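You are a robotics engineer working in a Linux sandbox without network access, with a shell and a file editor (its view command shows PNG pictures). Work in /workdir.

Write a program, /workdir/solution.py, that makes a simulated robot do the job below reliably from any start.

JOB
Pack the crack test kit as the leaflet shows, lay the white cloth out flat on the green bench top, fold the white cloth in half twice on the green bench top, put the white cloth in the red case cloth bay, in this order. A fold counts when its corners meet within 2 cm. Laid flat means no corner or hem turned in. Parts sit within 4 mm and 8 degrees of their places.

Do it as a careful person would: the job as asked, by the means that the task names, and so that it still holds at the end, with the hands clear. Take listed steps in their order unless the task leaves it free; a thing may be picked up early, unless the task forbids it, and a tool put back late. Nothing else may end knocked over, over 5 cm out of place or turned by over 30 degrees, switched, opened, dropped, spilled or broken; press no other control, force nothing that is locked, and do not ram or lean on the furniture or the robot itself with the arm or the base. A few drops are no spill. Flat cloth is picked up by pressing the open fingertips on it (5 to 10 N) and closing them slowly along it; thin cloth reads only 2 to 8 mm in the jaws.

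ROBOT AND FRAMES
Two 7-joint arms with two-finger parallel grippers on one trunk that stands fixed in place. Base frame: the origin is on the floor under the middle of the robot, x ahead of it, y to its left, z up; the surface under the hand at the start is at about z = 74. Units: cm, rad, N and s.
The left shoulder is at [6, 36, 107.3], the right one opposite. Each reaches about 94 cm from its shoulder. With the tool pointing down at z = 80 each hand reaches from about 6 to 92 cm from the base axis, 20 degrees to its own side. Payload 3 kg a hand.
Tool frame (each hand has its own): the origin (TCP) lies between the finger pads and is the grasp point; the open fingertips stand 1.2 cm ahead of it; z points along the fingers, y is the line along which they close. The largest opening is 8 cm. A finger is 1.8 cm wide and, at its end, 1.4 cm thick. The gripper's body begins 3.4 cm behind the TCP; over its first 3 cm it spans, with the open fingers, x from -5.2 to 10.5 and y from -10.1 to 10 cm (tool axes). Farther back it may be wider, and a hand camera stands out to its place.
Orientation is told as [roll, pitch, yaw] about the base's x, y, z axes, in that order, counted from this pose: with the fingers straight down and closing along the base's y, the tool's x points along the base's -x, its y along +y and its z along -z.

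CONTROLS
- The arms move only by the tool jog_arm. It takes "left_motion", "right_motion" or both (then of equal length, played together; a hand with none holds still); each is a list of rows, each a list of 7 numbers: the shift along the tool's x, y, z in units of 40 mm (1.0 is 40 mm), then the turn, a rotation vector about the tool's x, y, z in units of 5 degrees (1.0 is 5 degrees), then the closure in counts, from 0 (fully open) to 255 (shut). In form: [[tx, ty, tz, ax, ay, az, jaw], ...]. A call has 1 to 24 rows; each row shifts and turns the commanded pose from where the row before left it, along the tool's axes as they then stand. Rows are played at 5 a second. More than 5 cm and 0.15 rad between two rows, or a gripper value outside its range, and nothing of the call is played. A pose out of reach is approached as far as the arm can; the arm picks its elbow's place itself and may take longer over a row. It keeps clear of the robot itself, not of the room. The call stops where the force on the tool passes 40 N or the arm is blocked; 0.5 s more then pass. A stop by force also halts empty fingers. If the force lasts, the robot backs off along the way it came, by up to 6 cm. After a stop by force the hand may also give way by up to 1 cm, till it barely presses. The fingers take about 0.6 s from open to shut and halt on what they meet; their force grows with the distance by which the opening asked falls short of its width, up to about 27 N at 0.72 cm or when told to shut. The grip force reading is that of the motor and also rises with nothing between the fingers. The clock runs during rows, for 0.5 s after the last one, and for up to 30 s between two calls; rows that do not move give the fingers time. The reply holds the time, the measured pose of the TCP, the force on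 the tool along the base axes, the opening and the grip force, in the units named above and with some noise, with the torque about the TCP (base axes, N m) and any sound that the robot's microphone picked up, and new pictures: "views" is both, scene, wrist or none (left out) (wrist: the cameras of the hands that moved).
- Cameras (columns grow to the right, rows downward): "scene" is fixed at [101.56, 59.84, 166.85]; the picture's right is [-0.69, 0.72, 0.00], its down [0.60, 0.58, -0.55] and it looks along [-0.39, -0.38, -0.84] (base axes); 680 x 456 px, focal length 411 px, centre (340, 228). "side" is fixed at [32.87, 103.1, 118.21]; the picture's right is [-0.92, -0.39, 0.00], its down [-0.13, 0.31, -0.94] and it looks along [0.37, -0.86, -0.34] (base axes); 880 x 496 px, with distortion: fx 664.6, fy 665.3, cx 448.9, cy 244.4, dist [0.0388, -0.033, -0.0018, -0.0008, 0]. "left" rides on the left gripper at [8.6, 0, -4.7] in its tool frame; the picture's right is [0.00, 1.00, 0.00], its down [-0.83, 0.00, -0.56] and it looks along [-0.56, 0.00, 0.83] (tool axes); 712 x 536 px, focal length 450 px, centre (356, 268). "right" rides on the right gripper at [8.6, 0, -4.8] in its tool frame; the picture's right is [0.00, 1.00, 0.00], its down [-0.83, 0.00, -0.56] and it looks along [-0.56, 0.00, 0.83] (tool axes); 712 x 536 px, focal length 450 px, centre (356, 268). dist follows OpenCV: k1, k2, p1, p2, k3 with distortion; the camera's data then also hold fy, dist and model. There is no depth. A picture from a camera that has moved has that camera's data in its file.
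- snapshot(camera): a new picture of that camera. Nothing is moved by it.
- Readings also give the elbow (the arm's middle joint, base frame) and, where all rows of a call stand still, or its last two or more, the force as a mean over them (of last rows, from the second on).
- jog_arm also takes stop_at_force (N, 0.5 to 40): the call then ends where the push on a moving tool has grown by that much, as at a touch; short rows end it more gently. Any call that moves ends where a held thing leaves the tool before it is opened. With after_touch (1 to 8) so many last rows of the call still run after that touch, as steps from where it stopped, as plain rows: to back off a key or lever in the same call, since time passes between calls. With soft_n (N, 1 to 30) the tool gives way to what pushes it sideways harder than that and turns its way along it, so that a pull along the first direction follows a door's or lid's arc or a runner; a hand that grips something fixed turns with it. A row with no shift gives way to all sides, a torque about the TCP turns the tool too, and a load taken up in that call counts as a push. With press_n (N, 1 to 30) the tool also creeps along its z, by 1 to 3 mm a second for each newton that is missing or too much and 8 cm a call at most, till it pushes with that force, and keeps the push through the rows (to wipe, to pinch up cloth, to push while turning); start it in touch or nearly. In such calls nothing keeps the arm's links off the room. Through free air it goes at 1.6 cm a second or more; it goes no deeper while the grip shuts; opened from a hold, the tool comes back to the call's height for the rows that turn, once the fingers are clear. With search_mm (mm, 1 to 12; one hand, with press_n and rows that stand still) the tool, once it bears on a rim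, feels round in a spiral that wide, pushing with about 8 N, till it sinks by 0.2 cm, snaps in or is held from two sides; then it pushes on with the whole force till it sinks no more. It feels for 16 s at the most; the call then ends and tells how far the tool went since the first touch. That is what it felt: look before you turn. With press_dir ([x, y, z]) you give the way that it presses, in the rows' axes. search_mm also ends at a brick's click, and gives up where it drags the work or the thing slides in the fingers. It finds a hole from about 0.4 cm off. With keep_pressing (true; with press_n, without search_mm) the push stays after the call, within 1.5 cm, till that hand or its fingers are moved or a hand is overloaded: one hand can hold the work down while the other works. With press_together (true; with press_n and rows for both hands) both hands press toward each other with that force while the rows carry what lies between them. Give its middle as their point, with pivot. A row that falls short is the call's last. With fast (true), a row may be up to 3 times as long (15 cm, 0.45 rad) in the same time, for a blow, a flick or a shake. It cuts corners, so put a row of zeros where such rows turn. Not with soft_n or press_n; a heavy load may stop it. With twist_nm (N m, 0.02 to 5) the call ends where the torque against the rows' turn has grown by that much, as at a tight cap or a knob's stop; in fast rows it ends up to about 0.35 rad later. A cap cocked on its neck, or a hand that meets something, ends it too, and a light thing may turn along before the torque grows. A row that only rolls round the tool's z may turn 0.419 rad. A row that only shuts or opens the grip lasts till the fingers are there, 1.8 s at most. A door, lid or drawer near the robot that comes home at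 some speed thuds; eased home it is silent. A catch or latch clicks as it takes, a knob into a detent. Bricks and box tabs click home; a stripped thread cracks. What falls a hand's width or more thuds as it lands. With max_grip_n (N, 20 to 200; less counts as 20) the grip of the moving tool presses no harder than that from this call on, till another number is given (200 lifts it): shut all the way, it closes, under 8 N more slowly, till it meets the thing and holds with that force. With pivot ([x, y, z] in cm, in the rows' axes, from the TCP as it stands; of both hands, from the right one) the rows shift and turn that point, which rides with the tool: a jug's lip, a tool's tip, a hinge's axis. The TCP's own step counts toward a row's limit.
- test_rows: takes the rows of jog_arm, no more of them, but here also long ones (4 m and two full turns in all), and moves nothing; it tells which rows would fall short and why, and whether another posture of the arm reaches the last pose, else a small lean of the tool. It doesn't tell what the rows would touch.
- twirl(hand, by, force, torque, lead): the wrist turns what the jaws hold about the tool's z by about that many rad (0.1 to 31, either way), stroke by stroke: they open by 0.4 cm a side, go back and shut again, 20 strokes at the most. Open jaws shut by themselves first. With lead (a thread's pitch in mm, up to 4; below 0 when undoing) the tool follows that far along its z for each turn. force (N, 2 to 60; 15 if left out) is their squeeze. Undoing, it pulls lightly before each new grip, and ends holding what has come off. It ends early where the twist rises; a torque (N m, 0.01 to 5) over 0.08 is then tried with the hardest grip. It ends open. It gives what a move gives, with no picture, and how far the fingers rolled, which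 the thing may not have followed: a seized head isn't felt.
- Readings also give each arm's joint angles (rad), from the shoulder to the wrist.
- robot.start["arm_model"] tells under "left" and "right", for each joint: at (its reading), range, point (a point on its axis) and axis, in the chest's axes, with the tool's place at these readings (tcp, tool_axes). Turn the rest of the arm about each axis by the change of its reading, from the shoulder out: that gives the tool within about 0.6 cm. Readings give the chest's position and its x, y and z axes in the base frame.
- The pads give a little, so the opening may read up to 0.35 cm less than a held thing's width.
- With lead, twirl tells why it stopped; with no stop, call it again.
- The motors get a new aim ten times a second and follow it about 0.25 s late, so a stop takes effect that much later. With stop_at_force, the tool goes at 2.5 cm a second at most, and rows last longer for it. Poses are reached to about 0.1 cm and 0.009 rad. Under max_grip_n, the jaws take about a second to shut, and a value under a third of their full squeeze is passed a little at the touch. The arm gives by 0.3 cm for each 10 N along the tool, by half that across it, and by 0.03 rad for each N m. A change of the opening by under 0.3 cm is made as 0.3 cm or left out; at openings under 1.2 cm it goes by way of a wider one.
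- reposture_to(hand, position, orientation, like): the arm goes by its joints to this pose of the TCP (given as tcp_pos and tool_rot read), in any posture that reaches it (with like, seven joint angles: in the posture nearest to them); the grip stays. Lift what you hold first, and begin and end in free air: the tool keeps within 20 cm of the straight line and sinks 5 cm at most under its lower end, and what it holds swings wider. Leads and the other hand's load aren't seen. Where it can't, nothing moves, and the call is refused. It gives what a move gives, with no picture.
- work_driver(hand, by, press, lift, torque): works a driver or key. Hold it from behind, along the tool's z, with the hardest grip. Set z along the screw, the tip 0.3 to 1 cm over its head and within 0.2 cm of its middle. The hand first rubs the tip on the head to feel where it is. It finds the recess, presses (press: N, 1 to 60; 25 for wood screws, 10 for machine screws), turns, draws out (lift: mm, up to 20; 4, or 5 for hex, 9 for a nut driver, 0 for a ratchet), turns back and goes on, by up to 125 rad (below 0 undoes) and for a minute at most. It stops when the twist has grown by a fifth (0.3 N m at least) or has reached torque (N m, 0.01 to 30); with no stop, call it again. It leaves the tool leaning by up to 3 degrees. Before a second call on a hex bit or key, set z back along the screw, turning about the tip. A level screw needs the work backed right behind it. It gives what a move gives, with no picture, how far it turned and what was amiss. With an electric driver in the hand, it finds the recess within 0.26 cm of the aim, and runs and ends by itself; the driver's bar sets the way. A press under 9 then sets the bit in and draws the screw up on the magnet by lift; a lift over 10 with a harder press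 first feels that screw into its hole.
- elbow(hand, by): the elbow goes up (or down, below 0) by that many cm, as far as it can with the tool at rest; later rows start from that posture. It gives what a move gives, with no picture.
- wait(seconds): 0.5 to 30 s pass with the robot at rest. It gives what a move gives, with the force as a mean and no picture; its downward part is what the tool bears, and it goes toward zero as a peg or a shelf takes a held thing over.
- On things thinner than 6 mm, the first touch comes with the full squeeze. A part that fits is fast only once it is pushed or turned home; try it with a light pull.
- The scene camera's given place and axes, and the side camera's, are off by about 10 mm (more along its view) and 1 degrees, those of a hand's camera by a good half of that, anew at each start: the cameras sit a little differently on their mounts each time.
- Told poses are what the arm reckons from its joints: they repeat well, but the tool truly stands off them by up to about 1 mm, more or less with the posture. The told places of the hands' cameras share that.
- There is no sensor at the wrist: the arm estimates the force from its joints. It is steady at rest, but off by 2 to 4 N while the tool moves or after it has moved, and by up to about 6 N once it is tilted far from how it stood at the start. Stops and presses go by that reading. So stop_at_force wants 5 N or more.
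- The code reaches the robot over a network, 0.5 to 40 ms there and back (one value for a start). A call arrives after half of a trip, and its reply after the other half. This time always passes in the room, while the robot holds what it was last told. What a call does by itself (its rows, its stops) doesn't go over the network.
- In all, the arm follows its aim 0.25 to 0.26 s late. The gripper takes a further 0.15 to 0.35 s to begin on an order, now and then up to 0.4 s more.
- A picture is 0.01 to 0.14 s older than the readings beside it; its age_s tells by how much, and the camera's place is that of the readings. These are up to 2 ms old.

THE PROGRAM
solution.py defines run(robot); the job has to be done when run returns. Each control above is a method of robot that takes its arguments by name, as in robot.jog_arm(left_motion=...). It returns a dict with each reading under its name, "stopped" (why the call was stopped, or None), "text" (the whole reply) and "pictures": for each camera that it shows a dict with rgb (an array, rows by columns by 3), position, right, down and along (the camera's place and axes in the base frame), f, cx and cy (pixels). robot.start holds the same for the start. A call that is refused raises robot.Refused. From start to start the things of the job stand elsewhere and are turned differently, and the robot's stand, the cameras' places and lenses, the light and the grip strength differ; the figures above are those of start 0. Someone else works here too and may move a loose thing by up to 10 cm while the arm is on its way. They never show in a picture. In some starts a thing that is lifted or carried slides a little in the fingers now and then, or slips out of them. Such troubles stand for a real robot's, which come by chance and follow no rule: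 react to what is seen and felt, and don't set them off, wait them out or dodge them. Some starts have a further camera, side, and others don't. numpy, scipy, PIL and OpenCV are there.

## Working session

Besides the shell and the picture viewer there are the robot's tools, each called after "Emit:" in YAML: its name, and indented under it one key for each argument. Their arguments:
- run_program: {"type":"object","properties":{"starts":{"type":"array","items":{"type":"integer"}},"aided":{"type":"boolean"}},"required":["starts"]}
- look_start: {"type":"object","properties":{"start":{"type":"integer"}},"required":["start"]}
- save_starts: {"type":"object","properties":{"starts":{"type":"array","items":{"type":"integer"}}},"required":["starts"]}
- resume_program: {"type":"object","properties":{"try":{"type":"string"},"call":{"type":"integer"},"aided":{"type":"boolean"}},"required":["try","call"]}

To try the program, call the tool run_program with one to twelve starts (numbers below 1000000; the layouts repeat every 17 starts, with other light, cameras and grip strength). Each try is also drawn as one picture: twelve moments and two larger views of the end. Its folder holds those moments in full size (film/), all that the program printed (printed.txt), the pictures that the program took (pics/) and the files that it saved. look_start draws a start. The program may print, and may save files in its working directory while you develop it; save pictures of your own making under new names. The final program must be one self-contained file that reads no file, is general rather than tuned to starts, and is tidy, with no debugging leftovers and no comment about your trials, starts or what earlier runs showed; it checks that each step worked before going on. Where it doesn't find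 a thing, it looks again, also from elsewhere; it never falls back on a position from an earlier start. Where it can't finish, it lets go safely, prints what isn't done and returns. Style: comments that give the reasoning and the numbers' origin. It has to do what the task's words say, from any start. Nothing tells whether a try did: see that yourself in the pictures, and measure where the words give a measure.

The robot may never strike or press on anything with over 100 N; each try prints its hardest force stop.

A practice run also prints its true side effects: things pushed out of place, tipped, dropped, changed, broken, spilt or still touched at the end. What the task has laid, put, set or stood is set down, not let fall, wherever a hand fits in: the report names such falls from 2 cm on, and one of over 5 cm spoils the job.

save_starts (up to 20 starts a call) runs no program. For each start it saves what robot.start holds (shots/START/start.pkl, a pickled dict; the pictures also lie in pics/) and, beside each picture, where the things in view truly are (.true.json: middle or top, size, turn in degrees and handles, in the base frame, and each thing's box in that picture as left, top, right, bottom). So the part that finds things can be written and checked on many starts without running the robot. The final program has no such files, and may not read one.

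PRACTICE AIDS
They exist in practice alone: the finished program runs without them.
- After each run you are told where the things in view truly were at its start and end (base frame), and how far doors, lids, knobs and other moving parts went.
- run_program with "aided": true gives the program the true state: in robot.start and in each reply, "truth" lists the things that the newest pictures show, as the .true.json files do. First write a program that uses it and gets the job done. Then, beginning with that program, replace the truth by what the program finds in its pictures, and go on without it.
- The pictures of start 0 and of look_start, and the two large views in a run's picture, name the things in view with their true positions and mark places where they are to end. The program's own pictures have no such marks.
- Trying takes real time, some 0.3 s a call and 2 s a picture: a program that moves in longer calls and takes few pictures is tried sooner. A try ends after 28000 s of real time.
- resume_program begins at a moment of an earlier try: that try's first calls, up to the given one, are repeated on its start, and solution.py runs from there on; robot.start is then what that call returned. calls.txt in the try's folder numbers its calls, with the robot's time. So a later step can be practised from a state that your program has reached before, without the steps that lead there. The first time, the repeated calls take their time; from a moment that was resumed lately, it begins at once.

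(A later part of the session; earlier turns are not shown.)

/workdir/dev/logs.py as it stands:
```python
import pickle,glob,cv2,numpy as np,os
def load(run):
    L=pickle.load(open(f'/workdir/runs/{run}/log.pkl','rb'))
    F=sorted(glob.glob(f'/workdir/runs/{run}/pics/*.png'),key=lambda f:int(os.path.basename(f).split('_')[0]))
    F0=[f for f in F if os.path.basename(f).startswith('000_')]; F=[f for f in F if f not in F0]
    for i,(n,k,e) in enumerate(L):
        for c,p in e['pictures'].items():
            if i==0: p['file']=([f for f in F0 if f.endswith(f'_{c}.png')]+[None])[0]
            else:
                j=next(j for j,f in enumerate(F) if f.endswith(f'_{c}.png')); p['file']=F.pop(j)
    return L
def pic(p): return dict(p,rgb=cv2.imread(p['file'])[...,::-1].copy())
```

```bash
cd /workdir && cat runs/069_start182/notes.txt | cut -c1-220 | sed -n 80,130p | sed 's/the force on the tool changed by as much as was asked; the commanded pose now lies on the row.s line, as far along as the tool got/TOUCH/'; echo; cat dev/m6_pack.py
```

```text
[202 282s] plan_transfer  -> (0.69 P[85.8, 9.0, 82.8] y-0.30 t0.30 r0.00 g4.0 P[64.7, 23.7, 83.2] y-0.30 t0.30 r0.00 g3.2)
[209 291s] find_in_fingers (torch[85.83, 8.96, 77.21] 0.10 False) -> (torch[85.75, 9.04, 74.18] 0.98)
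[210 292s] STOP stopped in row 4 (left hand): TOUCH
[212 295s] take  -> None
[212 295s] transfer  -> False
[216 300s] is_there  -> True
[216 300s] find_again  -> None
[216 300s] plan_transfer  -> (0.69 P[85.8, 9.1, 82.8] y-0.30 t0.30 r0.00 g4.0 P[64.7, 23.7, 83.2] y-0.30 t0.30 r0.00 g3.2)
[223 310s] find_in_fingers (torch[85.79, 9.0, 76.98] 0.10 False) -> (torch[85.69, 9.04, 77.15] 0.99)
[223 310s] take  -> (torch[85.69, 9.04, 77.15] -)
[224 313s] STOP stopped in row 7 (left hand): the held thing left the tool; the commanded pose is now the measured one
[226 315s] transfer  -> False
[230 320s] is_there  -> False
[234 327s] is_there  -> False
[240 337s] search_part  -> (torch[90.17, 3.1, 74.0] 0.36)
[240 337s] search_part  -> (torch[88.05, 6.95, 75.7] up[0.68, -0.73, -0.04] 1.00)
[240 337s] search_part  -> (magnifier[64.31, 3.62, 74.0] 0.89)
[240 337s] search_part  -> (brush[55.09, 5.8, 74.0]y0.24 1.00)
[240 337s] find_again  -> None
[240 337s] plan_transfer  -> None
[240 337s] plan_transfer  -> None
[240 337s] RAISED pack no hand can get at the torch



# ---------------------------------------------------------------- packing

# How much wider than a part the fingers open to come down over it.
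ROOM = 1.6


def rated(w, hand, kind, poses):
    """Those of the poses on a part that the arm can take up and rise from, each with its cost."""
    postures = Postures(hand, poses)
    clearance = postures.clearance([other.column for other in w.others(kind)] + w.leaflet)
    usable = (postures.spare > 0) & (Postures(hand, [q.moved(UP * 12) for q in poses]).spare > 0)
    usable &= (postures.clearance(w.case.columns) > 0.1) & (clearance > 0.3)
    return [(3 * max(0, 2 - room) ** 2 + 0.3 * abs(q.yaw - bearing_of(q.p - SHOULDER[hand])), q)
            for q, room, ok in zip(poses, clearance, usable) if ok]


def grasps(w, hand, part, tilt, gap):
    """The usable hand poses on a part, with their cost. tilt is the fingers' tilt when the part stands."""
    kind = part.kind
    # The gripper's body begins 3.4 cm behind the TCP; the part's upper rim stays 0.3 cm short of it.
    depth = min(kind.depth - 0.5 * abs(math.sin(tilt)), (3.1 - max(kind.width / 2, min(kind.half_length, 2.4)) * abs(math.sin(tilt))) / math.cos(tilt))
    p = part.foot + part.axes[:, 2] * (kind.height - depth)
    if not part.upright:
        # A lying part is taken with the hand leaning over its top, so that a forward swing stands it up.
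        yaws = math.atan2(part.axes[1, 2], part.axes[0, 2]) + 2 * math.pi * np.arange(-1, 2)
        tilt, p = max(tilt - math.pi / 2, -0.8), p + UP * max(1.75 - kind.width / 2, 0)
    elif kind.half_length:
        yaws = part.yaw + math.pi * np.arange(-2, 3)
    else:
        yaws = np.arange(-4.1, 4.1, 0.2)
    # The fingertips stay above the bench, and in a pocket above the foam.
    floor = part.foot[2] + (part.sunk if part.upright else -kind.radius)
    p[2] = max(p[2], floor + 0.35 + FINGERTIP * math.cos(tilt) + 0.9 * abs(math.sin(tilt)))
    return rated(w, hand, kind, [Pose(p, yaw, tilt, gap=gap) for yaw in yaws])


def plan_transfer(w, hand, part, goal):
    """The cheapest (cost, pose to take the part, pose to put it at the goal), or None.
    Tilt costs, since it lowers the wrist and the camera toward the other parts."""
    best = None
    # A squat part rights itself from a small lean, so it needs less than the whole quarter turn.
    stand_up = np.arange(0.55 if part.kind.height < 5 else 0.8, 1.3, 0.1)
    for tilt in sorted(np.arange(-3, 7) * 0.15, key=abs) if part.upright else stand_up:
        if best and 2 * abs(tilt) > best[0]:
            break
        takes, puts = grasps(w, hand, part, tilt, part.kind.width + ROOM), grasps(w, hand, goal, tilt, part.kind.width + 0.8)
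        options = [(a + b + 0.3 * abs(take.yaw - put.yaw) + 2 * abs(tilt) + 0.3 * (tilt < 0), take, put) for a, take in takes for b, put in puts]
        best = min(options + ([best] if best else []), key=lambda option: option[0], default=None)
    return best


def free_spot(w, kind):
    """The part standing on bare bench beside the case, well away from the others."""
    spots = np.array([at(w.case.xy(xy), BENCH_Z) for xy in lattice(np.arange(-12, 13, 2.0), np.arange(-42, -23, 2.0))])
    around = np.vstack([circle(radius, 0, np.arange(12) * math.pi / 6)[0] for radius in (2, 4.5)])
    bare = agreement(w.overview, lambda eye: [("bench", spots[:, None] + around)])[0]
    room = np.min([column.distance(spots) for column in w.obstacles(kind.name)], axis=0)
    merit = np.minimum(room, 12) + 30 * bare - 0.15 * np.linalg.norm(spots[:, :2] - w.case.xy((-2, -30)), axis=1)
    return Part(kind, spots[merit.argmax()], np.eye(3))


def carried_along(part, before, after):
    """The part after the frame (origin, axes) that holds it has moved."""
    turn = after[1] @ before[1].T
    return replace(part, foot=after[0] + turn @ (part.foot - before[0]), axes=turn @ part.axes, sunk=0.0)


def find_in_fingers(view, expected, gain, may_swing):
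    """The held part in the picture, and its support. It may have slid down, or, taken lying, swung
    between the pads; that is believed only where the support is better by the given gain."""
    hand, fit = view.hand_pose, lambda part: part.fitted([view], (0.15, 0.15, 0.3, 0.01, 0.01, 0.03), reaches=(0.4, 0.2, 0.1))
    unmoved, support = fit(expected)
    if support < 0.85:
        guesses = [replace(expected, foot=expected.foot - UP * slide) for slide in (0.8, 1.5, 2.2, 2.9) if slide < expected.kind.depth + 1]
        guesses += [carried_along(expected, (hand.p, np.eye(3)), (hand.p, Rotation.from_rotvec(swing * hand.axes[:, 1]).as_matrix()))
                    for swing in (-0.45, -0.3, -0.15, 0.15, 0.3, 0.45) if may_swing]
        moved, its_support = max(map(fit, guesses), key=lambda found: found[1])
        if its_support > max(support + gain, FOUND if may_swing else SURE) and (may_swing or np.linalg.norm((moved.foot - expected.foot)[:2]) < 0.6):
            return moved, its_support
    return unmoved, support


def let_go(w, hand, gap):
    """Opens the fingers and draws them straight up."""
    w.arms.set_gap(hand, min(gap, 8.0))
    w.arms.move(hand, w.arms.aim[hand].moved(UP * 6), step=2)


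def take(w, hand, part, grasp):
    """Takes the part, looking at it twice on the way down. Returns it as held and that view, or None."""
    arms, kind, width = w.arms, part.kind, grasp.gap - ROOM
    hover = grasp.moved(UP * 6).but(gap=8.0)
    if w.go(hand, hover):
        return None
    seen, support = part.fitted([w.look(hand)], screens=w.others(kind), reaches=(1.0, 0.5, 0.25, 0.1))
    if support < FOUND or np.linalg.norm(seen.foot - part.foot) > 1.3:
        return None
    w.parts[kind.name] = seen
    if kind.half_length or not part.upright:
        turn = seen.axes @ part.axes.T
        grasp = grasp.but(p=seen.foot + turn @ (grasp.p - part.foot), yaw=grasp.yaw + bearing_of(turn[:, 0]))
    else:
        grasp = grasp.moved(seen.foot - part.foot)
    if arms.move(hand, grasp.moved(UP * 4.5), grasp, step=1.5, stop_at_force=8):
        arms.move(hand, hover)
        return None
    again, support = seen.fitted([w.look(hand)], (0.3, 0.3, 0, 0, 0, 0), w.others(kind), (0.4, 0.2, 0.1))
    if support < 0.3 or np.linalg.norm(again.foot - seen.foot) > 0.6:
        arms.move(hand, hover)
        return None
    arms.set_gap(hand, 0.0)
    down = arms.measured(hand)
    if abs(arms.width(hand) - width) < 0.5 and not arms.move(hand, grasp.but(gap=0.0).moved(UP * (3 + part.sunk)), step=1):
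        view = w.look(hand)
        expected = carried_along(seen, (down.p, down.axes), (view.hand_pose.p, view.hand_pose.axes))
        held, support = find_in_fingers(view, expected, 0.1, not part.upright)
        if support > 0.3 and (not part.upright or np.linalg.norm(held.foot - expected.foot) < 0.7):
            return held, view
    # It is not held as it should be: it goes back down before the fingers open.
    if arms.width(hand) > 1:
        arms.move(hand, grasp.but(gap=0.0), step=0.25, stop_at_force=6)
    let_go(w, hand, width + 2.5)
    return None


def pose_for(held, hand_pose, foot, pose):
    """The pose, turned as given, that brings the held part's foot there."""
    return pose.but(p=foot - pose.axes @ hand_pose.axes.T @ (held.foot - hand_pose.p), gap=0.0)


# A pocket leaves a part 0.1 to 0.15 cm of play. Where it meets the rim, it is tried in rings around the aim.
TRIAL_OFFSETS = [np.zeros(3)] + [at(radius * heading(math.pi + 2 * math.pi * step / count), 0)
                                 for radius, count in ((0.22, 6), (0.45, 9)) for step in sorted(range(count), key=lambda i: min(i, count - i))]


def lower_into(w, hand, held, hand_pose, goal, put):
    """Lowers the held part from above the goal. Returns whether it went in."""
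    arms = w.arms
    seated = pose_for(held, hand_pose, goal.foot, put).p[2]
    # Down to the floor, or as far as the fingertips may go.
    lowest, over = max(seated - 0.3, put.p[2] - 0.1 if goal.sunk else 0.0), seated + goal.sunk + 0.5
    for offset in TRIAL_OFFSETS:
        arms.move(hand, pose_for(held, hand_pose, goal.foot + offset, put).at_height(over), step=1.2, stop_at_force=6)
        # The joints stick by about 0.1 cm, which is all the play there is, so the readings close the loop.
        for _ in range(3):
            now = arms.measured(hand)
            error = at(pose_for(held, hand_pose, goal.foot + offset, now).p - now.p, 0)
            if np.linalg.norm(error) < 0.06:
                break
            arms.move(hand, arms.aim[hand].moved(0.7 * error))
        arms.move(hand, arms.aim[hand].at_height(lowest), step=0.25, stop_at_force=6)
        # A part that has slid a little in the fingers reaches the floor early.
        reached = arms.measured(hand).p[2]
        if not goal.sunk or reached < max(seated + 1.4, lowest + 0.25):
            return True
        over = reached + 0.6
        arms.move(hand, arms.aim[hand].at_height(over))
        if arms.width(hand) < 1:
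            break
    return False


def transfer(w, hand, part, goal, grasp, put):
    """Takes the part and sets it at the goal. Returns whether it is seen there afterwards."""
    arms, kind = w.arms, part.kind
    taken = take(w, hand, part, grasp)
    if not taken:
        return False
    held, view = taken
    for _ in range(4):
        pose = view.hand_pose
        # The hand makes up for how the part leans or is turned in it.
        own = carried_along(held, (pose.p, pose.axes), (pose.p, put.axes))
        lean = math.atan2(own.axes[:2, 2] @ heading(put.yaw), own.axes[2, 2])
        put = put.but(tilt=put.tilt + lean * (abs(lean) > 0.03 and kind.height > 5),
                      yaw=put.yaw + wrap(goal.yaw - own.yaw, math.pi) * bool(kind.half_length))
        # 3 cm over the rim the pocket shows in front of the part, and a slide does no harm.
        over = pose_for(held, pose, goal.foot + UP * (goal.sunk + 3), put)
        corners = np.vstack([rectangle(max(kind.half_length, kind.radius), kind.radius, z, 3)[0] for z in (0, kind.height / 2)])
        load = (held.foot + corners @ held.axes.T - pose.p) @ pose.axes
        stopped = w.travel(hand, over, load, without=kind.name)
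        if arms.width(hand) < 1:
            let_go(w, hand, 8.0)
            return False
        if stopped:
            arms.move(hand, arms.aim[hand].moved(UP * 4))
        before, view = view, w.look(hand)
        held = carried_along(held, before.frame(), view.frame())
        seen, support = find_in_fingers(view, held, 0.15, not part.upright)
        slipped = np.linalg.norm(seen.foot - held.foot) > 0.9 and support > (SURE if part.upright else FOUND)
        if slipped:
            held = seen
        if stopped or slipped:
            continue
        if goal.sunk:
            case, support = w.case.fitted([view], w.others(kind) + [held])
            if support < 0.4:
                break
            if support > 0.7:
                goal = replace(goal, foot=at(case.xy(w.pockets[kind.name]), Case.FLOOR))
        if lower_into(w, hand, held, view.hand_pose, goal, put):
            let_go(w, hand, kind.width + 0.8)
            w.parts[kind.name] = goal
            return is_there(goal, [w.look(hand)], w.others(kind))
        break
    # It does not go in, or the case is not where it was: the part is stood on the bench again.
    spot, put = free_spot(w, kind), put.but(gap=0.0)
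    w.travel(hand, pose_for(held, view.hand_pose, spot.foot + UP * 3, put), load, without=kind.name)
    lower_into(w, hand, held, view.hand_pose, spot, put)
    let_go(w, hand, kind.width + ROOM)
    w.parts[kind.name] = spot
    w.follow_case()
    return False


def brush_moves(w, brush, spot, swing):
    """The ways to take the fallen brush to the spot while the hand swings from this tilt one way to the same
    the other way. It is held 1.9 cm off its middle, for the camera to clear the bench at the forward tilt.
    Each is (cost, hand, pose to take it, pose to put it, the brush then), the cheapest first."""
    kind, (length, across, top) = brush.kind, brush.axes.T
    on_end, on_side, options = abs(length[2]) > 0.7, abs(across[2]) > 0.7, []
    middle, width = (brush.foot + top * kind.height / 2, kind.height) if on_side else (brush.foot + top * (kind.height - 1.0), kind.width)
    if on_end:
        ways, tilt, heights = [(-top, UP), (top, UP)][:1 if swing else 2], swing, (kind.half_length + 1.9, kind.height - 1.0)
    else:
        # The fingertips' corners reach 1.5 cm below the TCP.
        ways, tilt, heights = [(length, length), (-length, -length)], -swing, (1.75, kind.half_length + 1.9)
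        middle[2] += 1.75 - (kind.radius if on_side else 1.0)
    for hand in HANDS:
        takes = [Pose(middle + 1.9 * off, bearing_of(ahead) + turns * 2 * math.pi, tilt, gap=width + ROOM) for ahead, off in ways for turns in (-1, 0, 1)]
        puts = rated(w, hand, kind, [Pose(at(spot, BENCH_Z + heights[swing > 0]), yaw, -tilt, gap=width + ROOM) for yaw in np.arange(-3.0, 3.1, 0.3)])
        options += [(a + b + 0.3 * abs(take.yaw - put.yaw), hand, take, put, carried_along(brush, (take.p, take.axes), (put.p, put.axes)))
                    for a, take in rated(w, hand, kind, takes) for b, put in puts]
    return sorted(options, key=lambda option: option[0])


def turn_brush(w, brush):
    """A fallen brush is too long to be taken by its ends, so it is righted by quarter turns about the pads'
    axis: it is stood on its end, then laid on its bristles. Where it lies badly for that, it is first set
    down better, or slid clear under the fingertips."""
    arms, kind, spot = w.arms, brush.kind, free_spot(w, brush.kind).foot[:2]
    swings, plain = (brush_moves(w, brush, spot, swing) for swing in (math.pi / 4, 0.0))
    leading_on = (move for move in swings or plain if move[-1].upright or brush_moves(w, move[-1], spot, math.pi / 4))
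    move = next(leading_on, swings[0] if swings else None)
    if not move:
        return rub(w, brush, [7 * unit(spot - brush.column.middle)])
    _, hand, grasp, put, turned = move
    if take(w, hand, brush, grasp):
        w.travel(hand, put.moved(UP * 3).but(gap=0.0), (brush.balls - grasp.p) @ grasp.axes, without=kind.name, margin=4.0)
        arms.move(hand, put.moved(-UP * 0.3).but(gap=0.0), step=0.25, stop_at_force=6)
        let_go(w, hand, put.gap + 1)
        w.parts[kind.name] = turned


def rub(w, part, shifts):
    """Sets the shut fingers on a low part and takes them through these level shifts."""
    top = at(part.column.middle, part.column.top + FINGERTIP)
    poses = [Pose(top, yaw, gap=0.0) for yaw in np.arange(-3.0, 3.1, 0.2)]
    options = [(cost, hand, pose) for hand in HANDS for cost, pose in rated(w, hand, part.kind, poses)]
    if not options or part.column.top > BENCH_Z + 9:
        raise Unfinished(f"no hand can get at the {part.kind.name}")
    arms, (_, hand, pose) = w.arms, min(options, key=lambda option: option[0])
    if not w.go(hand, pose.moved(UP * 3)):
        arms.move(hand, pose.moved(-UP), step=0.25, stop_at_force=6)
        arms.move(hand, *(arms.aim[hand].moved(at(shift, 0)) for shift in shifts), step=0.4, press_n=6)
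        arms.move(hand, arms.aim[hand].moved(UP * 6))


def find_again(w, kind):
    """After a mishap a part may be near where it was last, in its pocket, or anywhere else."""
    def look(part):
        return [w.look_at("left", part.foot[:2], 36, yaw) for yaw in (-0.3, -1.5)]

    last, home, others = w.parts[kind.name], w.home(kind), w.others(kind)
    for part in [last, home] if last.upright and not last.sunk else [home]:
        views = look(part)
        if not part.sunk:
            part = part.fitted(views, screens=others, reaches=(1.0, 0.5, 0.25, 0.1))[0]
        elif kind.half_length and is_perched(part, views, others):
            # It drops in when it is rubbed to and fro along its pocket.
            rub(w, part, np.outer([1.0, -1.0, 0.0], heading(part.yaw)))
            views = look(part)
        if is_there(part, views, others):
            w.parts[kind.name] = part
            return
    w.find_parts([part.kind for part in w.parts.values() if not part.sunk or part.kind == kind])


def pack_part(w, kind):
    for _ in range(12):
        part, goal, hand = w.parts[kind.name], w.home(kind), "left"
        if part.sunk:
            return
        if kind.half_length and not part.upright:
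            turn_brush(w, part)
            find_again(w, kind)
            continue
        plan = plan_transfer(w, hand, part, goal) if part.upright else None
        if not plan or plan[0] > 5:
            # From an awkward place, or lying, it is first stood where the left hand can take it well.
            spot = free_spot(w, kind)
            relays = [(plan_transfer(w, either, part, spot), either) for either in HANDS]
            relays = [(relay[0], relay, either) for relay, either in relays if relay and (not plan or relay[0] < plan[0] - 2)]
            if relays and (not part.upright or np.linalg.norm(spot.foot - part.foot) > 4):
                (_, plan, hand), goal = min(relays, key=lambda relay: relay[0]), spot
            if not plan:
                rub(w, part, [7 * unit(spot.foot[:2] - part.column.middle)])
        if not plan or not transfer(w, hand, part, goal, *plan[1:]):
            find_again(w, kind)
    raise Unfinished(f"the {kind.name} is not in its pocket")


def is_gone(part, view):
    """Whether the picture shows bare bench where the part should be."""
    low, high, *_ = part.kind.sections[0]
    spots = part.foot + np.outer(np.linspace(low + 0.5, high - 0.5, 5), part.axes[:, 2])
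    return view.read(view.project(spots), "bench").mean() > 0.5


def pack(w):
    for _ in range(3):
        for kind in KINDS:
            loose = [part for part in w.parts.values() if not part.sunk]
            if 0 < len(loose) < len(KINDS):
                # Someone may have moved a part meanwhile.
                view = w.look_at("left", np.mean([part.foot[:2] for part in loose], axis=0), 46, -1.3)
                if any(is_gone(part, view) for part in loose):
                    w.find_parts([part.kind for part in loose])
            pack_part(w, kind)
        views = w.follow_case()
        for kind in KINDS:
            if not is_there(w.home(kind), views, w.others(kind)):
                find_again(w, kind)
        if all(part.sunk for part in w.parts.values()):
            return
    raise Unfinished("the parts do not stay in their pockets")
```

```bash
cd /workdir && sed -n 300,342p dev/m8_cloth.py; cat dev/t_log.py; cat tools/ed.py; cat tools/shot.py; cat /tmp/k7.py
```

```text
    if not options:
        raise Unfinished("no hand can slide the cloth")
    _, hand, start, end = min(options, key=lambda option: option[0])
    slide(w, sheet, hand, start, ((end.p - start.p)[:2], turn))


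def laying_place(w, turns):
    """Where the middle of the held hem is to land. It lies as far left as case and leaflet allow, for the left
    arm's reach, and 34 cm from the bench's edge (more where that edge is close to the robot), or as near
    to that as the arms reach with fingers almost upright."""
    for x in np.arange(max(34, 64 - w.near_edge), 24, -1.5):
        options = []
        for y in w.case.middle[1] + np.arange(-43, -56, -1.0):
            stations = paths([facing(np.array([w.near_edge + ahead, y]), TOUCH_Z, span, turns=turns, reach=level_reach)
                              for ahead, span in ((22, 35), (x - 3, 35), (x + 4, 38))])
            room = min(Postures("left", stations["left"]).clearance(w.obstacles()).min(), 1.4)
            options.append((room, y, max(poses[-1].tilt for poses in stations.values())))
        _, y, tilt = max(options)
        if tilt < 0.26:
            break
    return x, y


def spread(w, styles):
    """Hangs the cloth by the two corners in front of the bench, draws the hem taut, and wipes the cloth
    over the bench's edge. A hem that touched down on the top first would stay tucked under."""
    turns = [side * styles[hand][0] * math.pi / 4 for hand, side in zip(HANDS, (1, -1))]
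    arms, edge, (end, y) = w.arms, w.near_edge, laying_place(w, turns)
    left, right = (arms.aim[hand].p[:2] for hand in HANDS)
    apart = np.linalg.norm(left - right)
    # What is left of the hem between the hands: a diagonal pinch takes up more of it than one along the side hem.
    taut = CLOTH_SIDE - sum(gap + 0.55 if diagonal else 1.1 for diagonal, gap in styles.values())
    span = np.clip(apart, taut - 3.3, taut - 0.3)

    def held(x, z, span, **options):
        return facing(np.array([edge + x, y]), z, span, turns=turns, **options)

    half_way = ((left + right) / 2 + [edge + 14, y]) / 2
    carry(w, [facing(half_way, 100, (span + apart) / 2, (bearing_of(left - right) - math.pi / 2) / 3, turns=turns),
              held(14, 114, span), held(-3.2, 114, span)], 3.0)
    for _ in range(2):
        if span < taut:
            carry(w, [held(-3.2, 114, taut + 3.2)], 0.4, stop_at_force=6)


import pickle, traceback
class Logged:
    """dev only: logs every call; truth goes to the log and is hidden from the program"""
    def __init__(s, robot):
        s._r = robot; s.start = robot.start; s.Refused = robot.Refused; s.log = []; s.notes = []; s.T = {}; s.t = 0; s.cap = 1e9; s.line = ''; s.add('start', {}, robot.start)
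    def add(s, name, k, r):
        e = {a: b for a, b in r.items() if a != 'pictures'}
        e['pictures'] = {c: {a: b for a, b in p.items() if a != 'rgb'} for c, p in (r.get('pictures') or {}).items()}
        s.log.append((name, k, e)); s.t = r.get('t', s.t)
        for t in r.get('truth') or []: s.T[t['name']] = t
        if r.get('stopped'): s.note('STOP', r['stopped'][:200])
    def note(s, *a):
        with np.printoptions(precision=2, suppress=True, linewidth=200):
            s.notes.append('[%d %.0fs] ' % (len(s.log) - 1, s.t) + ' '.join('%.2f' % v if isinstance(v, float) else str(v) for v in a))
    def __getattr__(s, name):
        def f(**k):
            if s.t > s.cap: raise RuntimeError('cap')
            r = getattr(s._r, name)(**k); s.add(name, k, r); return r
        return f
    def save(s):
        pickle.dump(s.log, open('log.pkl', 'wb')); open('notes.txt', 'w').write('\n'.join(s.notes) + '\n')

LOG = None
def short(v):
    if isinstance(v, Part): return '%s%s%s' % (v.kind.name, np.round(v.foot, 2).tolist(), ('y%.2f' % v.yaw if v.kind.half_length else '') + ('' if v.axes[2, 2] > .999 else ' up%s' % np.round(v.axes[:, 2], 2).tolist()))
    if isinstance(v, Pose): return 'P%s y%.2f t%.2f r%.2f g%.1f' % (np.round(v.p, 1).tolist(), v.yaw, v.tilt, v.roll, v.gap)
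    if isinstance(v, Case): return 'case%s %.3f' % (np.round(v.middle, 2).tolist(), v.yaw)
    if isinstance(v, Kind): return v.name
    if isinstance(v, (float, np.floating)): return '%.2f' % v
    if isinstance(v, np.ndarray): return str(np.round(v, 2).tolist()) if v.size <= 12 else 'arr'
    if isinstance(v, (tuple, list)): return '(' + ' '.join(short(a) for a in v[:6]) + ')'
    if isinstance(v, dict): return '{' + ' '.join('%s:%s' % (a, short(b)) for a, b in v.items()) + '}'
    if isinstance(v, (str, bool, int, np.bool_, np.integer)) or v is None: return str(v)
    return getattr(v, 'brief', '-')

def traced(f, name, args=False):
    def g(*a, **k):
        r = f(*a, **k); LOG.note(name, short([x for x in a if short(x) != '-']) if args else '', '->', short(r)); return r
    return g

def trace(*names):
    for n in names:
        args = n.endswith('+'); n = n.rstrip('+')
        if '.' in n:
            c, m = n.split('.'); setattr(globals()[c], m, traced(getattr(globals()[c], m), n, args))
        else: globals()[n] = traced(globals()[n], n, args)

def logged(go):
    def run(robot):
        global LOG
        LOG = Logged(robot)
        try: go(LOG)
        except Exception: LOG.note(traceback.format_exc()); LOG.line += ' ' + traceback.format_exc().strip().split('\n')[-1][:90]
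        finally: LOG.save(); print(LOG.line)
    return run
def sub(f,a,b,n=1):
    f=f if '/' in f else __import__('glob').glob('/workdir/dev/%s*.py'%f)[0]
    s=open(f).read(); assert s.count(a)>=1,(f,a); open(f,'w').write(s.replace(a,b) if n==0 else s.replace(a,b,n))
def between(f,a,b,new):
    f=f if '/' in f else __import__('glob').glob('/workdir/dev/%s*.py'%f)[0]
    s=open(f).read(); i=s.index(a); j=s.index(b,i) if b else len(s); open(f,'w').write(s[:i]+new+s[j:])
"""shot.py out cols scale run:call ... -> montage of the pictures of these calls, prints cloth truth"""
import sys; sys.path.insert(0,'/workdir/dev')
from logs import *
out,cols,scale=sys.argv[1],int(sys.argv[2]),float(sys.argv[3]); ims=[]; cache={}
for a in sys.argv[4:]:
    r,cs=a.split(':')
    if r not in cache: cache[r]=load(os.path.basename(glob.glob('/workdir/runs/'+r.replace('_','_start'))[0]))
    L=cache[r]
    for c in cs.split(','):
        i=int(c)
        while i>0 and not L[i][2]['pictures']: i-=1
        for p in L[i][2]['pictures'].values():
            im=cv2.resize(cv2.imread(p['file']),(int(712*scale),int(536*scale)),interpolation=cv2.INTER_AREA); cv2.putText(im,'%s:%d'%(r,i),(3,14),0,.5,(0,255,255),1); ims.append(im)
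        if os.environ.get('T'):
            for t in L[i][2].get('truth') or []:
                if t['name'].endswith(os.environ['T']): print(r,i,t.get('own_corners') or t['centre'],t.get('lies_open',t.get('tilt')),t.get('top_z',''))
ims+=[ims[0]*0]*(-len(ims)%cols)
cv2.imwrite(out,np.vstack([np.hstack(ims[i:i+cols]) for i in range(0,len(ims),cols)]))
import re,glob,numpy as np,ast,sys
np.set_printoptions(precision=1,suppress=True,sign=' ',floatmode='fixed')
for d in sorted(glob.glob('/workdir/runs/%s_start*'%sys.argv[1])):
    L=open(d+'/notes.txt').read().split('\n'); S={}; W=''; N={}; BW=''
    for l in L:
        m=re.match(r'\[(\d+) \d+s\] CLOTH ([a-z ]+?) [\d./]+ (\[\[.*\]\])',l)
        if m: S[m[2]]=np.array(ast.literal_eval(m[3])); N[m[2]]=m[1]
        if 'widths' in l: W=l.split('widths')[1]
        if ' width ' in l: BW+=l.split('width')[1][:5]
        if 'aims' in l: aims=np.array([[float(v) for v in a.split()] for a in re.findall(r'\[([^\]]*)\]',l)[1:]])
    if 'square' not in S: continue
    print(d[-3:],open(d+'/printed.txt').read().strip().split(' packed')[0],W,'|',BW,'calls',*[N.get(k,'') for k in ('ridge','gathered','pinched','square')])
    for t in ('strip','inched'):
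        if t in S: A,B,C,D=S[t][:,:2]; print('   %-7s D-A'%t,D-A,'C-B',C-B,end='')
    print()
    b=S['before']; A,B,C,D=b[:,:2]; u=(B+C-A-D); u/=np.linalg.norm(u); v=np.array([-u[1],u[0]])
    k=np.argmin([abs((a[:2]-A)@v) for a in aims]); o=aims[k][:2]; inward=v*np.sign((aims[1-k][:2]-A)@v)
    for t in ('before','ridge','gathered','pinched')[::1 if len(sys.argv)>2 else 9]:
        if t in S: print('   %-9s len '%t,np.abs((S[t][[0,3,1,2],:2]-o)@u),' lat',(S[t][[0,3,1,2],:2]-o)@inward)
    h=S['hanging']; print('   hanging   long',-(h[[0,3,1,2],2]-h[:,2].mean()),' lat',(h[[0,3,1,2],1]-h[:,1].mean())*np.sign(inward[1]))
    for t in ('square','addon','bay pinch','bay'):
        if t not in S: continue
        s=S[t][[0,3,1,2],:2]; s=s-s.mean(0); lo,la=(-s[:,0],s[:,1]) if t in('square','addon') else (-s[:,1],-s[:,0])
        print('   %-9s long'%t,lo,' lat',la,'max %.1f'%max(np.linalg.norm(p-q) for p in s for q in s))
```

```bash
cd /workdir && python /tmp/k7.py 069 v | grep -A9 -E "in4.4" | cut -c1-200; python /tmp/k7.py 069 | grep -E "strip" | cut -c1-60
```

```text
181 off4.8 up0.9 inch0.0 lean0 in4.4 inch carry0.0  0.50 0.42 |  0.30 0.33 calls 251 258 262 271
   strip   D-A [-0.3 -0.7] C-B [ 0.5 -0.4]
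   before    len  [ 18.9  18.3  18.6  19.0]  lat [-1.1 -1.3 -1.4 -1.0]
   ridge     len  [ 17.5  16.9  17.4  17.8]  lat [-1.6 -1.7 -1.3 -0.8]
   gathered  len  [ 15.9  15.4  15.7  16.2]  lat [-1.6 -1.6 -1.4 -0.8]
   pinched   len  [ 15.4  15.1  13.5  15.0]  lat [-1.7 -1.5 -1.5 -0.5]
   hanging   long [-0.3  0.5 -0.8  0.7]  lat [-1.1 -0.2  0.2  1.0]
   square    long [ 0.3  0.7 -1.3  0.2]  lat [-0.8 -0.1  0.1  0.8] max 2.0
   addon     long [ 0.4  0.8 -1.4  0.2]  lat [-0.8 -0.1  0.1  0.8] max 2.1
   bay pinch long [ 0.0  0.5 -1.1  0.5]  lat [-0.6  0.1 -0.0  0.6] max 1.7
--
184 off3.4 up0.9 inch1.4 lean0 in4.4 squeeze carry0.0  0.48 0.41 |  0.33 calls 209 216 220 231
   strip   D-A [-0.3 -0.2] C-B [ 0.9 -0.4]   inched  D-A [-0.3 -0.3] C-B [ 0.7 -0.4]
   before    len  [ 18.5  18.4  18.6  19.2]  lat [-1.0 -1.2 -1.5 -0.7]
   ridge     len  [ 17.1  17.0  17.5  18.1]  lat [-1.4 -1.6 -1.4 -0.6]
   gathered  len  [ 15.0  14.8  15.2  15.8]  lat [-1.4 -1.6 -1.4 -0.6]
   pinched   len  [ 15.0  14.9  13.7  15.1]  lat [-1.5 -1.7 -1.2 -0.3]
   hanging   long [-0.4  0.6 -0.7  0.7]  lat [-0.8 -0.1 -0.1  0.9]
   square    long [ 0.1  0.6 -1.2  0.4]  lat [-0.5 -0.1 -0.2  0.8] max 1.9
   addon     long [ 0.1  0.6 -1.1  0.5]  lat [-0.7 -0.1 -0.1  0.9] max 1.9
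   bay pinch long [-0.1  0.3 -0.8  0.7]  lat [-0.5  0.1 -0.3  0.7] max 1.8
--
185 off3.4 up0.9 inch0.0 lean0 in4.4 squeeze carry0.6  0.59 0.68 |  0.82 calls 220 227 231 240
   strip   D-A [ 0.1 -0.3] C-B [ 0.6 -0.3]
   before    len  [ 18.7  18.5  18.7  19.0]  lat [-1.3 -1.1 -1.5 -0.9]
   ridge     len  [ 17.4  17.2  17.4  17.7]  lat [-1.3 -1.2 -1.4 -0.8]
   gathered  len  [ 15.3  15.1  15.2  15.5]  lat [-1.5 -1.4 -1.5 -1.0]
   pinched   len  [ 15.4  15.2  13.8  14.9]  lat [-1.7 -1.6 -1.4 -0.6]
   hanging   long [-0.2  0.5 -1.0  0.7]  lat [-0.9  0.1 -0.1  1.1]
   square    long [ 0.1  0.7 -1.1  0.4]  lat [-0.9 -0.2 -0.1  1.1] max 2.0
   addon     long [ 0.2  0.6 -1.1  0.3]  lat [-1.0 -0.2 -0.1  1.1] max 2.1
   bay pinch long [-0.2  0.2 -0.7  0.7]  lat [-0.9 -0.1 -0.0  1.1] max 2.2
--
189 off0.0 up0.0 inch0.0 lean0 in4.4 squeeze carry0.6  0.32 0.39 |  0.35 calls 216  223 232
   strip   D-A [-0.1 -0.7] C-B [ 0.4 -0.4]
   before    len  [ 19.0  18.4  18.5  18.9]  lat [-1.1 -1.3 -1.5 -1.0]
   ridge     len  [ 17.7  17.2  17.6  18.0]  lat [-1.7 -1.7 -1.5 -1.0]
   pinched   len  [ 12.4  13.6  14.0  14.9]  lat [-2.9 -1.7 -1.4 -0.8]
   hanging   long [-0.9 -0.1 -0.1  1.2]  lat [-0.8  0.4 -0.0  0.5]
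   square    long [-0.4 -0.1 -0.5  0.9]  lat [-0.9  0.0  0.2  0.7] max 2.1
   addon     long [-0.1 -0.1 -0.6  0.8]  lat [-0.9  0.1  0.2  0.7] max 1.8
   bay pinch long [-0.6 -0.0 -0.4  1.1]  lat [-0.9  0.2  0.1  0.6] max 2.3
   bay       long [-0.9 -0.2 -0.2  1.2]  lat [-1.1  0.2  0.3  0.7] max 2.8
   strip   D-A [ 0.0 -0.7] C-B [ 0.9 -0.4]
   strip   D-A [-0.2 -0.9] C-B [ 1.0 -0.3]   inched  D-A [-0
   strip   D-A [-0.3 -0.7] C-B [ 0.5 -0.4]
   strip   D-A [-0.2 -0.6] C-B [ 1.0 -0.5]
   strip   D-A [-0.3 -0.2] C-B [ 0.9 -0.4]   inched  D-A [-0
   strip   D-A [ 0.1 -0.3] C-B [ 0.6 -0.3]
   strip   D-A [-0.1 -0.3] C-B [ 0.3 -0.2]   inched  D-A [-0
   strip   D-A [-0.1 -0.4] C-B [ 1.1 -0.5]
   strip   D-A [ 0.0  0.1] C-B [ 0.2 -0.2]   inched  D-A [-0
   strip   D-A [-0.1 -0.7] C-B [ 0.4 -0.4]
   strip   D-A [ 0.2 -0.1] C-B [ 0.0  0.0]
```

```bash
cd /workdir && cat dev/m1_motion.py dev/m7_sheet.py
```

```text
import math
from dataclasses import dataclass, replace

import cv2
import numpy as np
from scipy import ndimage
from scipy.optimize import least_squares
from scipy.spatial.transform import Rotation

BENCH_Z = 74.0
HANDS = ("left", "right")
OTHER = {"left": "right", "right": "left"}
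SHOULDER = {"left": np.array([6.0, 36.0, 107.3]), "right": np.array([6.0, -36.0, 107.3])}
TOOL_DOWN = np.diag([-1.0, 1.0, -1.0])
UP = np.array([0.0, 0.0, 1.0])
FINGERTIP = 1.2
FELL_SHORT = "the arm fell short"


class Unfinished(Exception):
    """A step cannot be completed."""


def unit(v):
    v = np.asarray(v, float)
    return v / np.maximum(np.linalg.norm(v, axis=-1, keepdims=True), 1e-9)


def heading(angle):
    return np.array([math.cos(angle), math.sin(angle)])


def wrap(angle, period=2 * math.pi):
    return (angle + period / 2) % period - period / 2


def at(xy, z):
    return np.array([xy[0], xy[1], z], float)


def turn_z(angle):
    c, s = math.cos(angle), math.sin(angle)
    return np.array([[c, -s, 0.0], [s, c, 0.0], [0.0, 0.0, 1.0]])


@dataclass(frozen=True)
class Pose:
    """A tool pose: place of the TCP, heading, forward tilt of the fingers, sideways roll, opening."""
    p: np.ndarray
    yaw: float = 0.0
    tilt: float = 0.0
    roll: float = 0.0
    gap: float = 8.0

    @property
    def axes(self):
        angles = np.stack(np.broadcast_arrays(self.roll, -self.tilt, self.yaw), -1)
        return Rotation.from_euler("xyz", angles).as_matrix() @ TOOL_DOWN

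    def but(self, **changes):
        return replace(self, **changes)

    def moved(self, by):
        return replace(self, p=self.p + by)

    def at_height(self, z):
        return replace(self, p=at(self.p, z))

    def toward(self, other, share):
        return Pose(*(a + (b - a) * share for a, b in zip(
            (self.p, self.yaw, self.tilt, self.roll, self.gap),
            (other.p, other.yaw, other.tilt, other.roll, other.gap))))


class Arms:
    def __init__(self, robot):
        self.robot = robot
        self.reply = robot.start
        self.aim = {}
        for hand in HANDS:
            self.aim[hand] = Pose(np.zeros(3))
            gap = 0.0 if self.reply[hand + "_grip_force"] > 5 else min(8.0, self.width(hand) + 0.02)
            self.aim[hand] = self.measured(hand).but(gap=gap)

    def width(self, hand):
        return self.reply[hand + "_width"]

    def force(self, hand):
        return np.array(self.reply.get(hand + "_mean force", self.reply[hand + "_wrist_force"]), float)

    def measured(self, hand):
        roll, pitch, yaw = self.reply[hand + "_tool_rot"]
        aim = self.aim[hand]
        return Pose(np.array(self.reply[hand + "_tcp_pos"], float), aim.yaw + wrap(yaw - aim.yaw), -pitch, roll, aim.gap)

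    def _steps(self, paths, step, turn):
        now = {hand: self.aim[hand] for hand in paths}
        steps = []
        for goals in zip(*paths.values()):
            goals = dict(zip(paths, goals))
            count = 1
            for hand, goal in goals.items():
                a = now[hand]
                angle = math.hypot(abs(goal.yaw - a.yaw) + abs(goal.roll - a.roll), goal.tilt - a.tilt)
                count = max(count, math.ceil(np.linalg.norm(goal.p - a.p) / step - 1e-6), math.ceil(angle / turn))
            steps += [{hand: now[hand].toward(goals[hand], i / count) for hand in goals} for i in range(1, count + 1)]
            now = goals
        return steps

    def _rows(self, hand, steps):
        rows, before = [], self.aim[hand]
        for poses in steps:
            pose, axes = poses[hand], before.axes
            turn = Rotation.from_matrix(axes.T @ pose.axes).as_rotvec(degrees=True)
            closure = min(255.0, max(0.0, 255 * (1 - pose.gap / 8)))
            rows.append([float(v) for v in (*(axes.T @ (pose.p - before.p) / 4), *(turn / 5), closure)])
            before = pose
        return rows

    def _follow(self, hand, now):
        """Where the arm fell short or crept, later rows count from where it is. Errors under 0.25 cm
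        and 0.013 rad are only the joints' friction, and the command itself is still the aim."""
        aim = self.aim[hand]
        if np.linalg.norm(aim.p - now.p) > 0.25:
            aim = aim.but(p=now.p)
        if Rotation.from_matrix(aim.axes.T @ now.axes).magnitude() > 0.013:
            aim = now.but(p=aim.p)
        self.aim[hand] = aim

    def play(self, paths, step=4.0, turn=0.13, **options):
        """Moves the hands through their lists of poses, in step. Returns why it stopped, or None."""
        steps = self._steps(paths, step, turn)
        for first in range(0, len(steps), 24):
            chunk = steps[first:first + 24]
            lines = {hand: [self.aim[hand]] + [poses[hand] for poses in chunk] for hand in paths}
            self.reply = self.robot.jog_arm(**{hand + "_motion": self._rows(hand, chunk) for hand in paths}, **options)
            stopped = self.reply["stopped"]
            if "press_n" not in options and any(np.linalg.norm(self.measured(hand).p - line[-1].p) > 2.0 for hand, line in lines.items()):
                stopped = stopped or FELL_SHORT
            for hand, line in lines.items():
                self.aim[hand] = line[-1]
                now = self.measured(hand)
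                if stopped:
                    fine = [a.toward(b, s) for a, b in zip(line, line[1:]) for s in np.linspace(0, 1, 11)]
                    self.aim[hand] = min(fine, key=lambda q: np.linalg.norm(q.p - now.p) + 5 * abs(q.yaw - now.yaw) + 5 * abs(q.tilt - now.tilt))
                self._follow(hand, now)
            if stopped:
                return stopped
        return None

    def would_reach(self, paths):
        steps = self._steps(paths, 400.0, 10.0)
        return "fall short" not in self.robot.test_rows(**{hand + "_motion": self._rows(hand, steps) for hand in paths})["text"]

    def twist(self, hand):
        """How far the upper arm has rolled from elbow up, or the forearm beyond the 0.7 rad that sideways leans need.
        The arm lets both drift to keep other joints off their ends."""
        joints = self.reply[hand + "_joint angles"]
        return max(abs(joints[2]), abs(joints[4]) - 0.7)

    def reposture(self, hand, pose, like):
        try:
            self.reply = self.robot.reposture_to(hand=hand, position=pose.p.tolist(), orientation=[pose.roll, -pose.tilt, pose.yaw], like=like)
        except self.robot.Refused:
            return
        self.aim[hand] = pose.but(gap=self.aim[hand].gap)
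        self._follow(hand, self.measured(hand))

    def move(self, hand, *poses, **options):
        return self.play({hand: list(poses)}, **options)

    def set_gap(self, hand, gap, **options):
        self.aim[hand] = self.aim[hand].but(gap=gap)
        return self.move(hand, self.aim[hand], **options)


# ---------------------------------------------------------------- seeing the cloth

CLOTH_SIDE = 37.0
STRIPE = 0.85
CELL = 0.1


def left_of(v):
    return np.array([-v[1], v[0]])


def bearing_of(v):
    return math.atan2(v[1], v[0])


def line_through(points):
    line = cv2.fitLine(points.astype(np.float32), cv2.DIST_HUBER, 0.1, 0.01, 0.01).ravel().astype(float)
    return line[2:], line[:2]


def crossing(first, second):
    (p, u), (q, v) = first, second
    return p + u * ((q - p) @ left_of(v)) / (u @ left_of(v))


@dataclass(frozen=True)
class Corner:
    """A corner of the cloth's outline, the ways its two legs run, and how unlike a true corner it is."""
    xy: np.ndarray
    legs: tuple
    doubt: float


class Sheet:
    """The cloth from above. The pictures are projected on the level z between the places low and high,
    each spot from the one that sees it most steeply; the cloth is the largest pale patch off the columns."""

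    def __init__(self, views, low, high, z, columns=()):
        self.low = np.array(low)
        xs, ys = (np.arange(a, b, CELL) for a, b in zip(low, high))
        spots = lattice(xs, ys, [z]).reshape(len(xs), len(ys), 3)
        steepest, cover, self.light, self.blue = np.zeros((4, len(xs), len(ys)), np.float32)
        for view in views:
            pixels = np.clip(view.project(spots), -9, 9999).astype(np.float32)
            pale = (1 - view.map("bench")) * (1 - view.map("red")) * (1 - view.map("dark"))
            free, pale, tones = (cv2.remap(layer, pixels, None, cv2.INTER_LINEAR) for layer in (view.map("free"), pale, view.tones))
            steep = (free > 0.99) * unit(view.eye - spots)[..., 2]
            better = steep > steepest
            steepest[better], cover[better] = steep[better], pale[better]
            self.light[better], self.blue[better] = tones[better, 2], tones[better, 1] - tones[better, 0]
        coarse = spots[::5, ::5]
        taken = np.min([np.ones(coarse.shape[:2])] + [column.distance(coarse) for column in columns], axis=0) < 0.4
        cover[np.kron(taken, np.ones((5, 5), bool))[:len(xs), :len(ys)]] = 0
        patches, _ = ndimage.label(ndimage.binary_opening(cv2.GaussianBlur(cover, (0, 0), 1) > 0.5, iterations=2))
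        self.mask = ndimage.binary_fill_holes(patches == 1 + np.bincount(patches.ravel(), minlength=2)[1:].argmax())
        self.area = self.mask.sum() * CELL ** 2
        # Less than half the twice folded cloth is no cloth.
        self.found = self.area > CLOTH_SIDE ** 2 / 8
        self.whole = self.found and not (ndimage.binary_dilation(self.mask, iterations=4) & (steepest == 0)).any()
        if self.found:
            contour = max(cv2.findContours(self.mask.astype(np.uint8), cv2.RETR_EXTERNAL, cv2.CHAIN_APPROX_NONE)[0], key=len)
            ring = ndimage.gaussian_filter1d(self.low + CELL * contour[:, 0, ::-1], 1.5, axis=0, mode="wrap")
            run = np.r_[0, np.cumsum(np.linalg.norm(np.diff(ring, axis=0), axis=1))]
            self.outline = np.transpose([np.interp(np.arange(0, run[-1], CELL), run, ring[:, i]) for i in (0, 1)])
            self.middle = self.low + CELL * np.argwhere(self.mask).mean(0)
            self.depth = CELL * ndimage.distance_transform_edt(self.mask)

    def read(self, layer, xy):
        return ndimage.map_coordinates(layer, np.moveaxis((xy - self.low) / CELL, -1, 0), order=1)

    def profile(self, layer, xy, along, steps):
        """The layer along a line through xy, as a mean over 1.2 cm across it."""
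        return self.read(layer, xy + steps[:, None, None] * along + np.linspace(-0.6, 0.6, 7)[:, None] * left_of(along)).mean(1)

    def edge(self, xy, outward):
        """How far outward from xy the cloth ends; 0 where no edge is seen within 4 cm."""
        steps = np.arange(-4, 4.01, CELL / 2)
        covered = self.profile(self.mask.astype(float), xy, outward, steps) > 0.5
        return steps[covered].max() if covered.any() and not covered[-1] else 0.0

    def stripe(self, xy, along):
        """How far along from xy the middle of the nearest blue stripe lies."""
        steps = np.arange(-4, 4.01, CELL / 2)
        blue = ndimage.gaussian_filter1d(self.profile(self.blue, xy, along, steps), STRIPE / CELL)
        return steps[np.argmax(np.where(np.abs(steps) < 2.5, blue, -9))]

    def inner_spots(self, depth):
        """Spots 1 cm apart that lie at least this far inside the outline."""
        return self.low + np.argwhere(self.depth[::10, ::10] > depth) * 10 * CELL

    def corners(self):
        """The outline's corners, the likeliest first. A true corner is square, its hems are straight and
        the pattern runs along them; where a crease meets a hem, that hem runs slantwise into the corner."""
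        ring, reach, corners = self.outline, round(3.5 / CELL), []
        ahead, back = (unit(np.roll(ring, shift, 0) - ring) for shift in (-reach, reach))
        sharpness = np.where(self.read(self.depth, ring + ahead + back) > 0, dot(ahead, back), -1)
        for index in np.flatnonzero((sharpness > -0.6) & (sharpness == ndimage.maximum_filter1d(sharpness, reach, mode="wrap"))):
            sides = [ring[(index + way * np.arange(6, reach)) % len(ring)] for way in (1, -1)]
            lines = [line_through(side) for side in sides]
            legs = tuple(u * np.sign(u @ (p - ring[index])) for p, u in lines)
            if abs(legs[0] @ legs[1]) < 0.7:
                xy, steps = crossing(*lines), np.arange(0.5, 3.7, 0.2)
                light = self.read(self.light, xy + steps[:, None, None] * legs[0] + steps[:, None] * legs[1])
                slantwise = (light - light.mean(0) - light.mean(1)[:, None] + light.mean()).std()
                crooked = max(np.std((side - p) @ left_of(u)) for side, (p, u) in zip(sides, lines))
                corners.append(Corner(xy, legs, abs(legs[0] @ legs[1]) / 0.3 + slantwise / 0.03 + crooked / 0.1))
        return sorted(corners, key=lambda corner: corner.doubt)

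    def quad(self, angle):
        """The four sides' crossings, near left, near right, far right and far left for one who faces about
        the heading angle, and the heading that is truly square to the cloth."""
        middle, _, degrees = cv2.minAreaRect(self.outline.astype(np.float32))
        angle += wrap(math.radians(degrees) - angle, math.pi / 2)
        local = (self.outline - middle) @ turn_z(angle)[:2, :2]
        local /= np.abs(local).max(0)
        lines = [line_through(self.outline[(local[:, axis] * sign > 0) & (np.abs(local[:, 1 - axis]) < np.minimum(0.8, np.abs(local[:, axis])))])
                 for axis, sign in ((1, 1), (0, -1), (1, -1), (0, 1))]
        corners = np.array([crossing(lines[i], lines[(i + 1) % 4]) for i in range(4)])
        return corners, bearing_of(corners[2] + corners[3] - corners[0] - corners[1])

    def misfit(self, angle, depth, width):
        """By how much its sides are shorter and longer than those of a rectangle, and its corners blunt."""
        corners = self.quad(angle)[0]
        excess = np.linalg.norm(corners - np.roll(corners, -1, 0), axis=1) - [width, depth, width, depth]
        return -excess.min(), excess.max(), np.linalg.norm(self.outline - corners[:, None], axis=2).min(1).max()
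```

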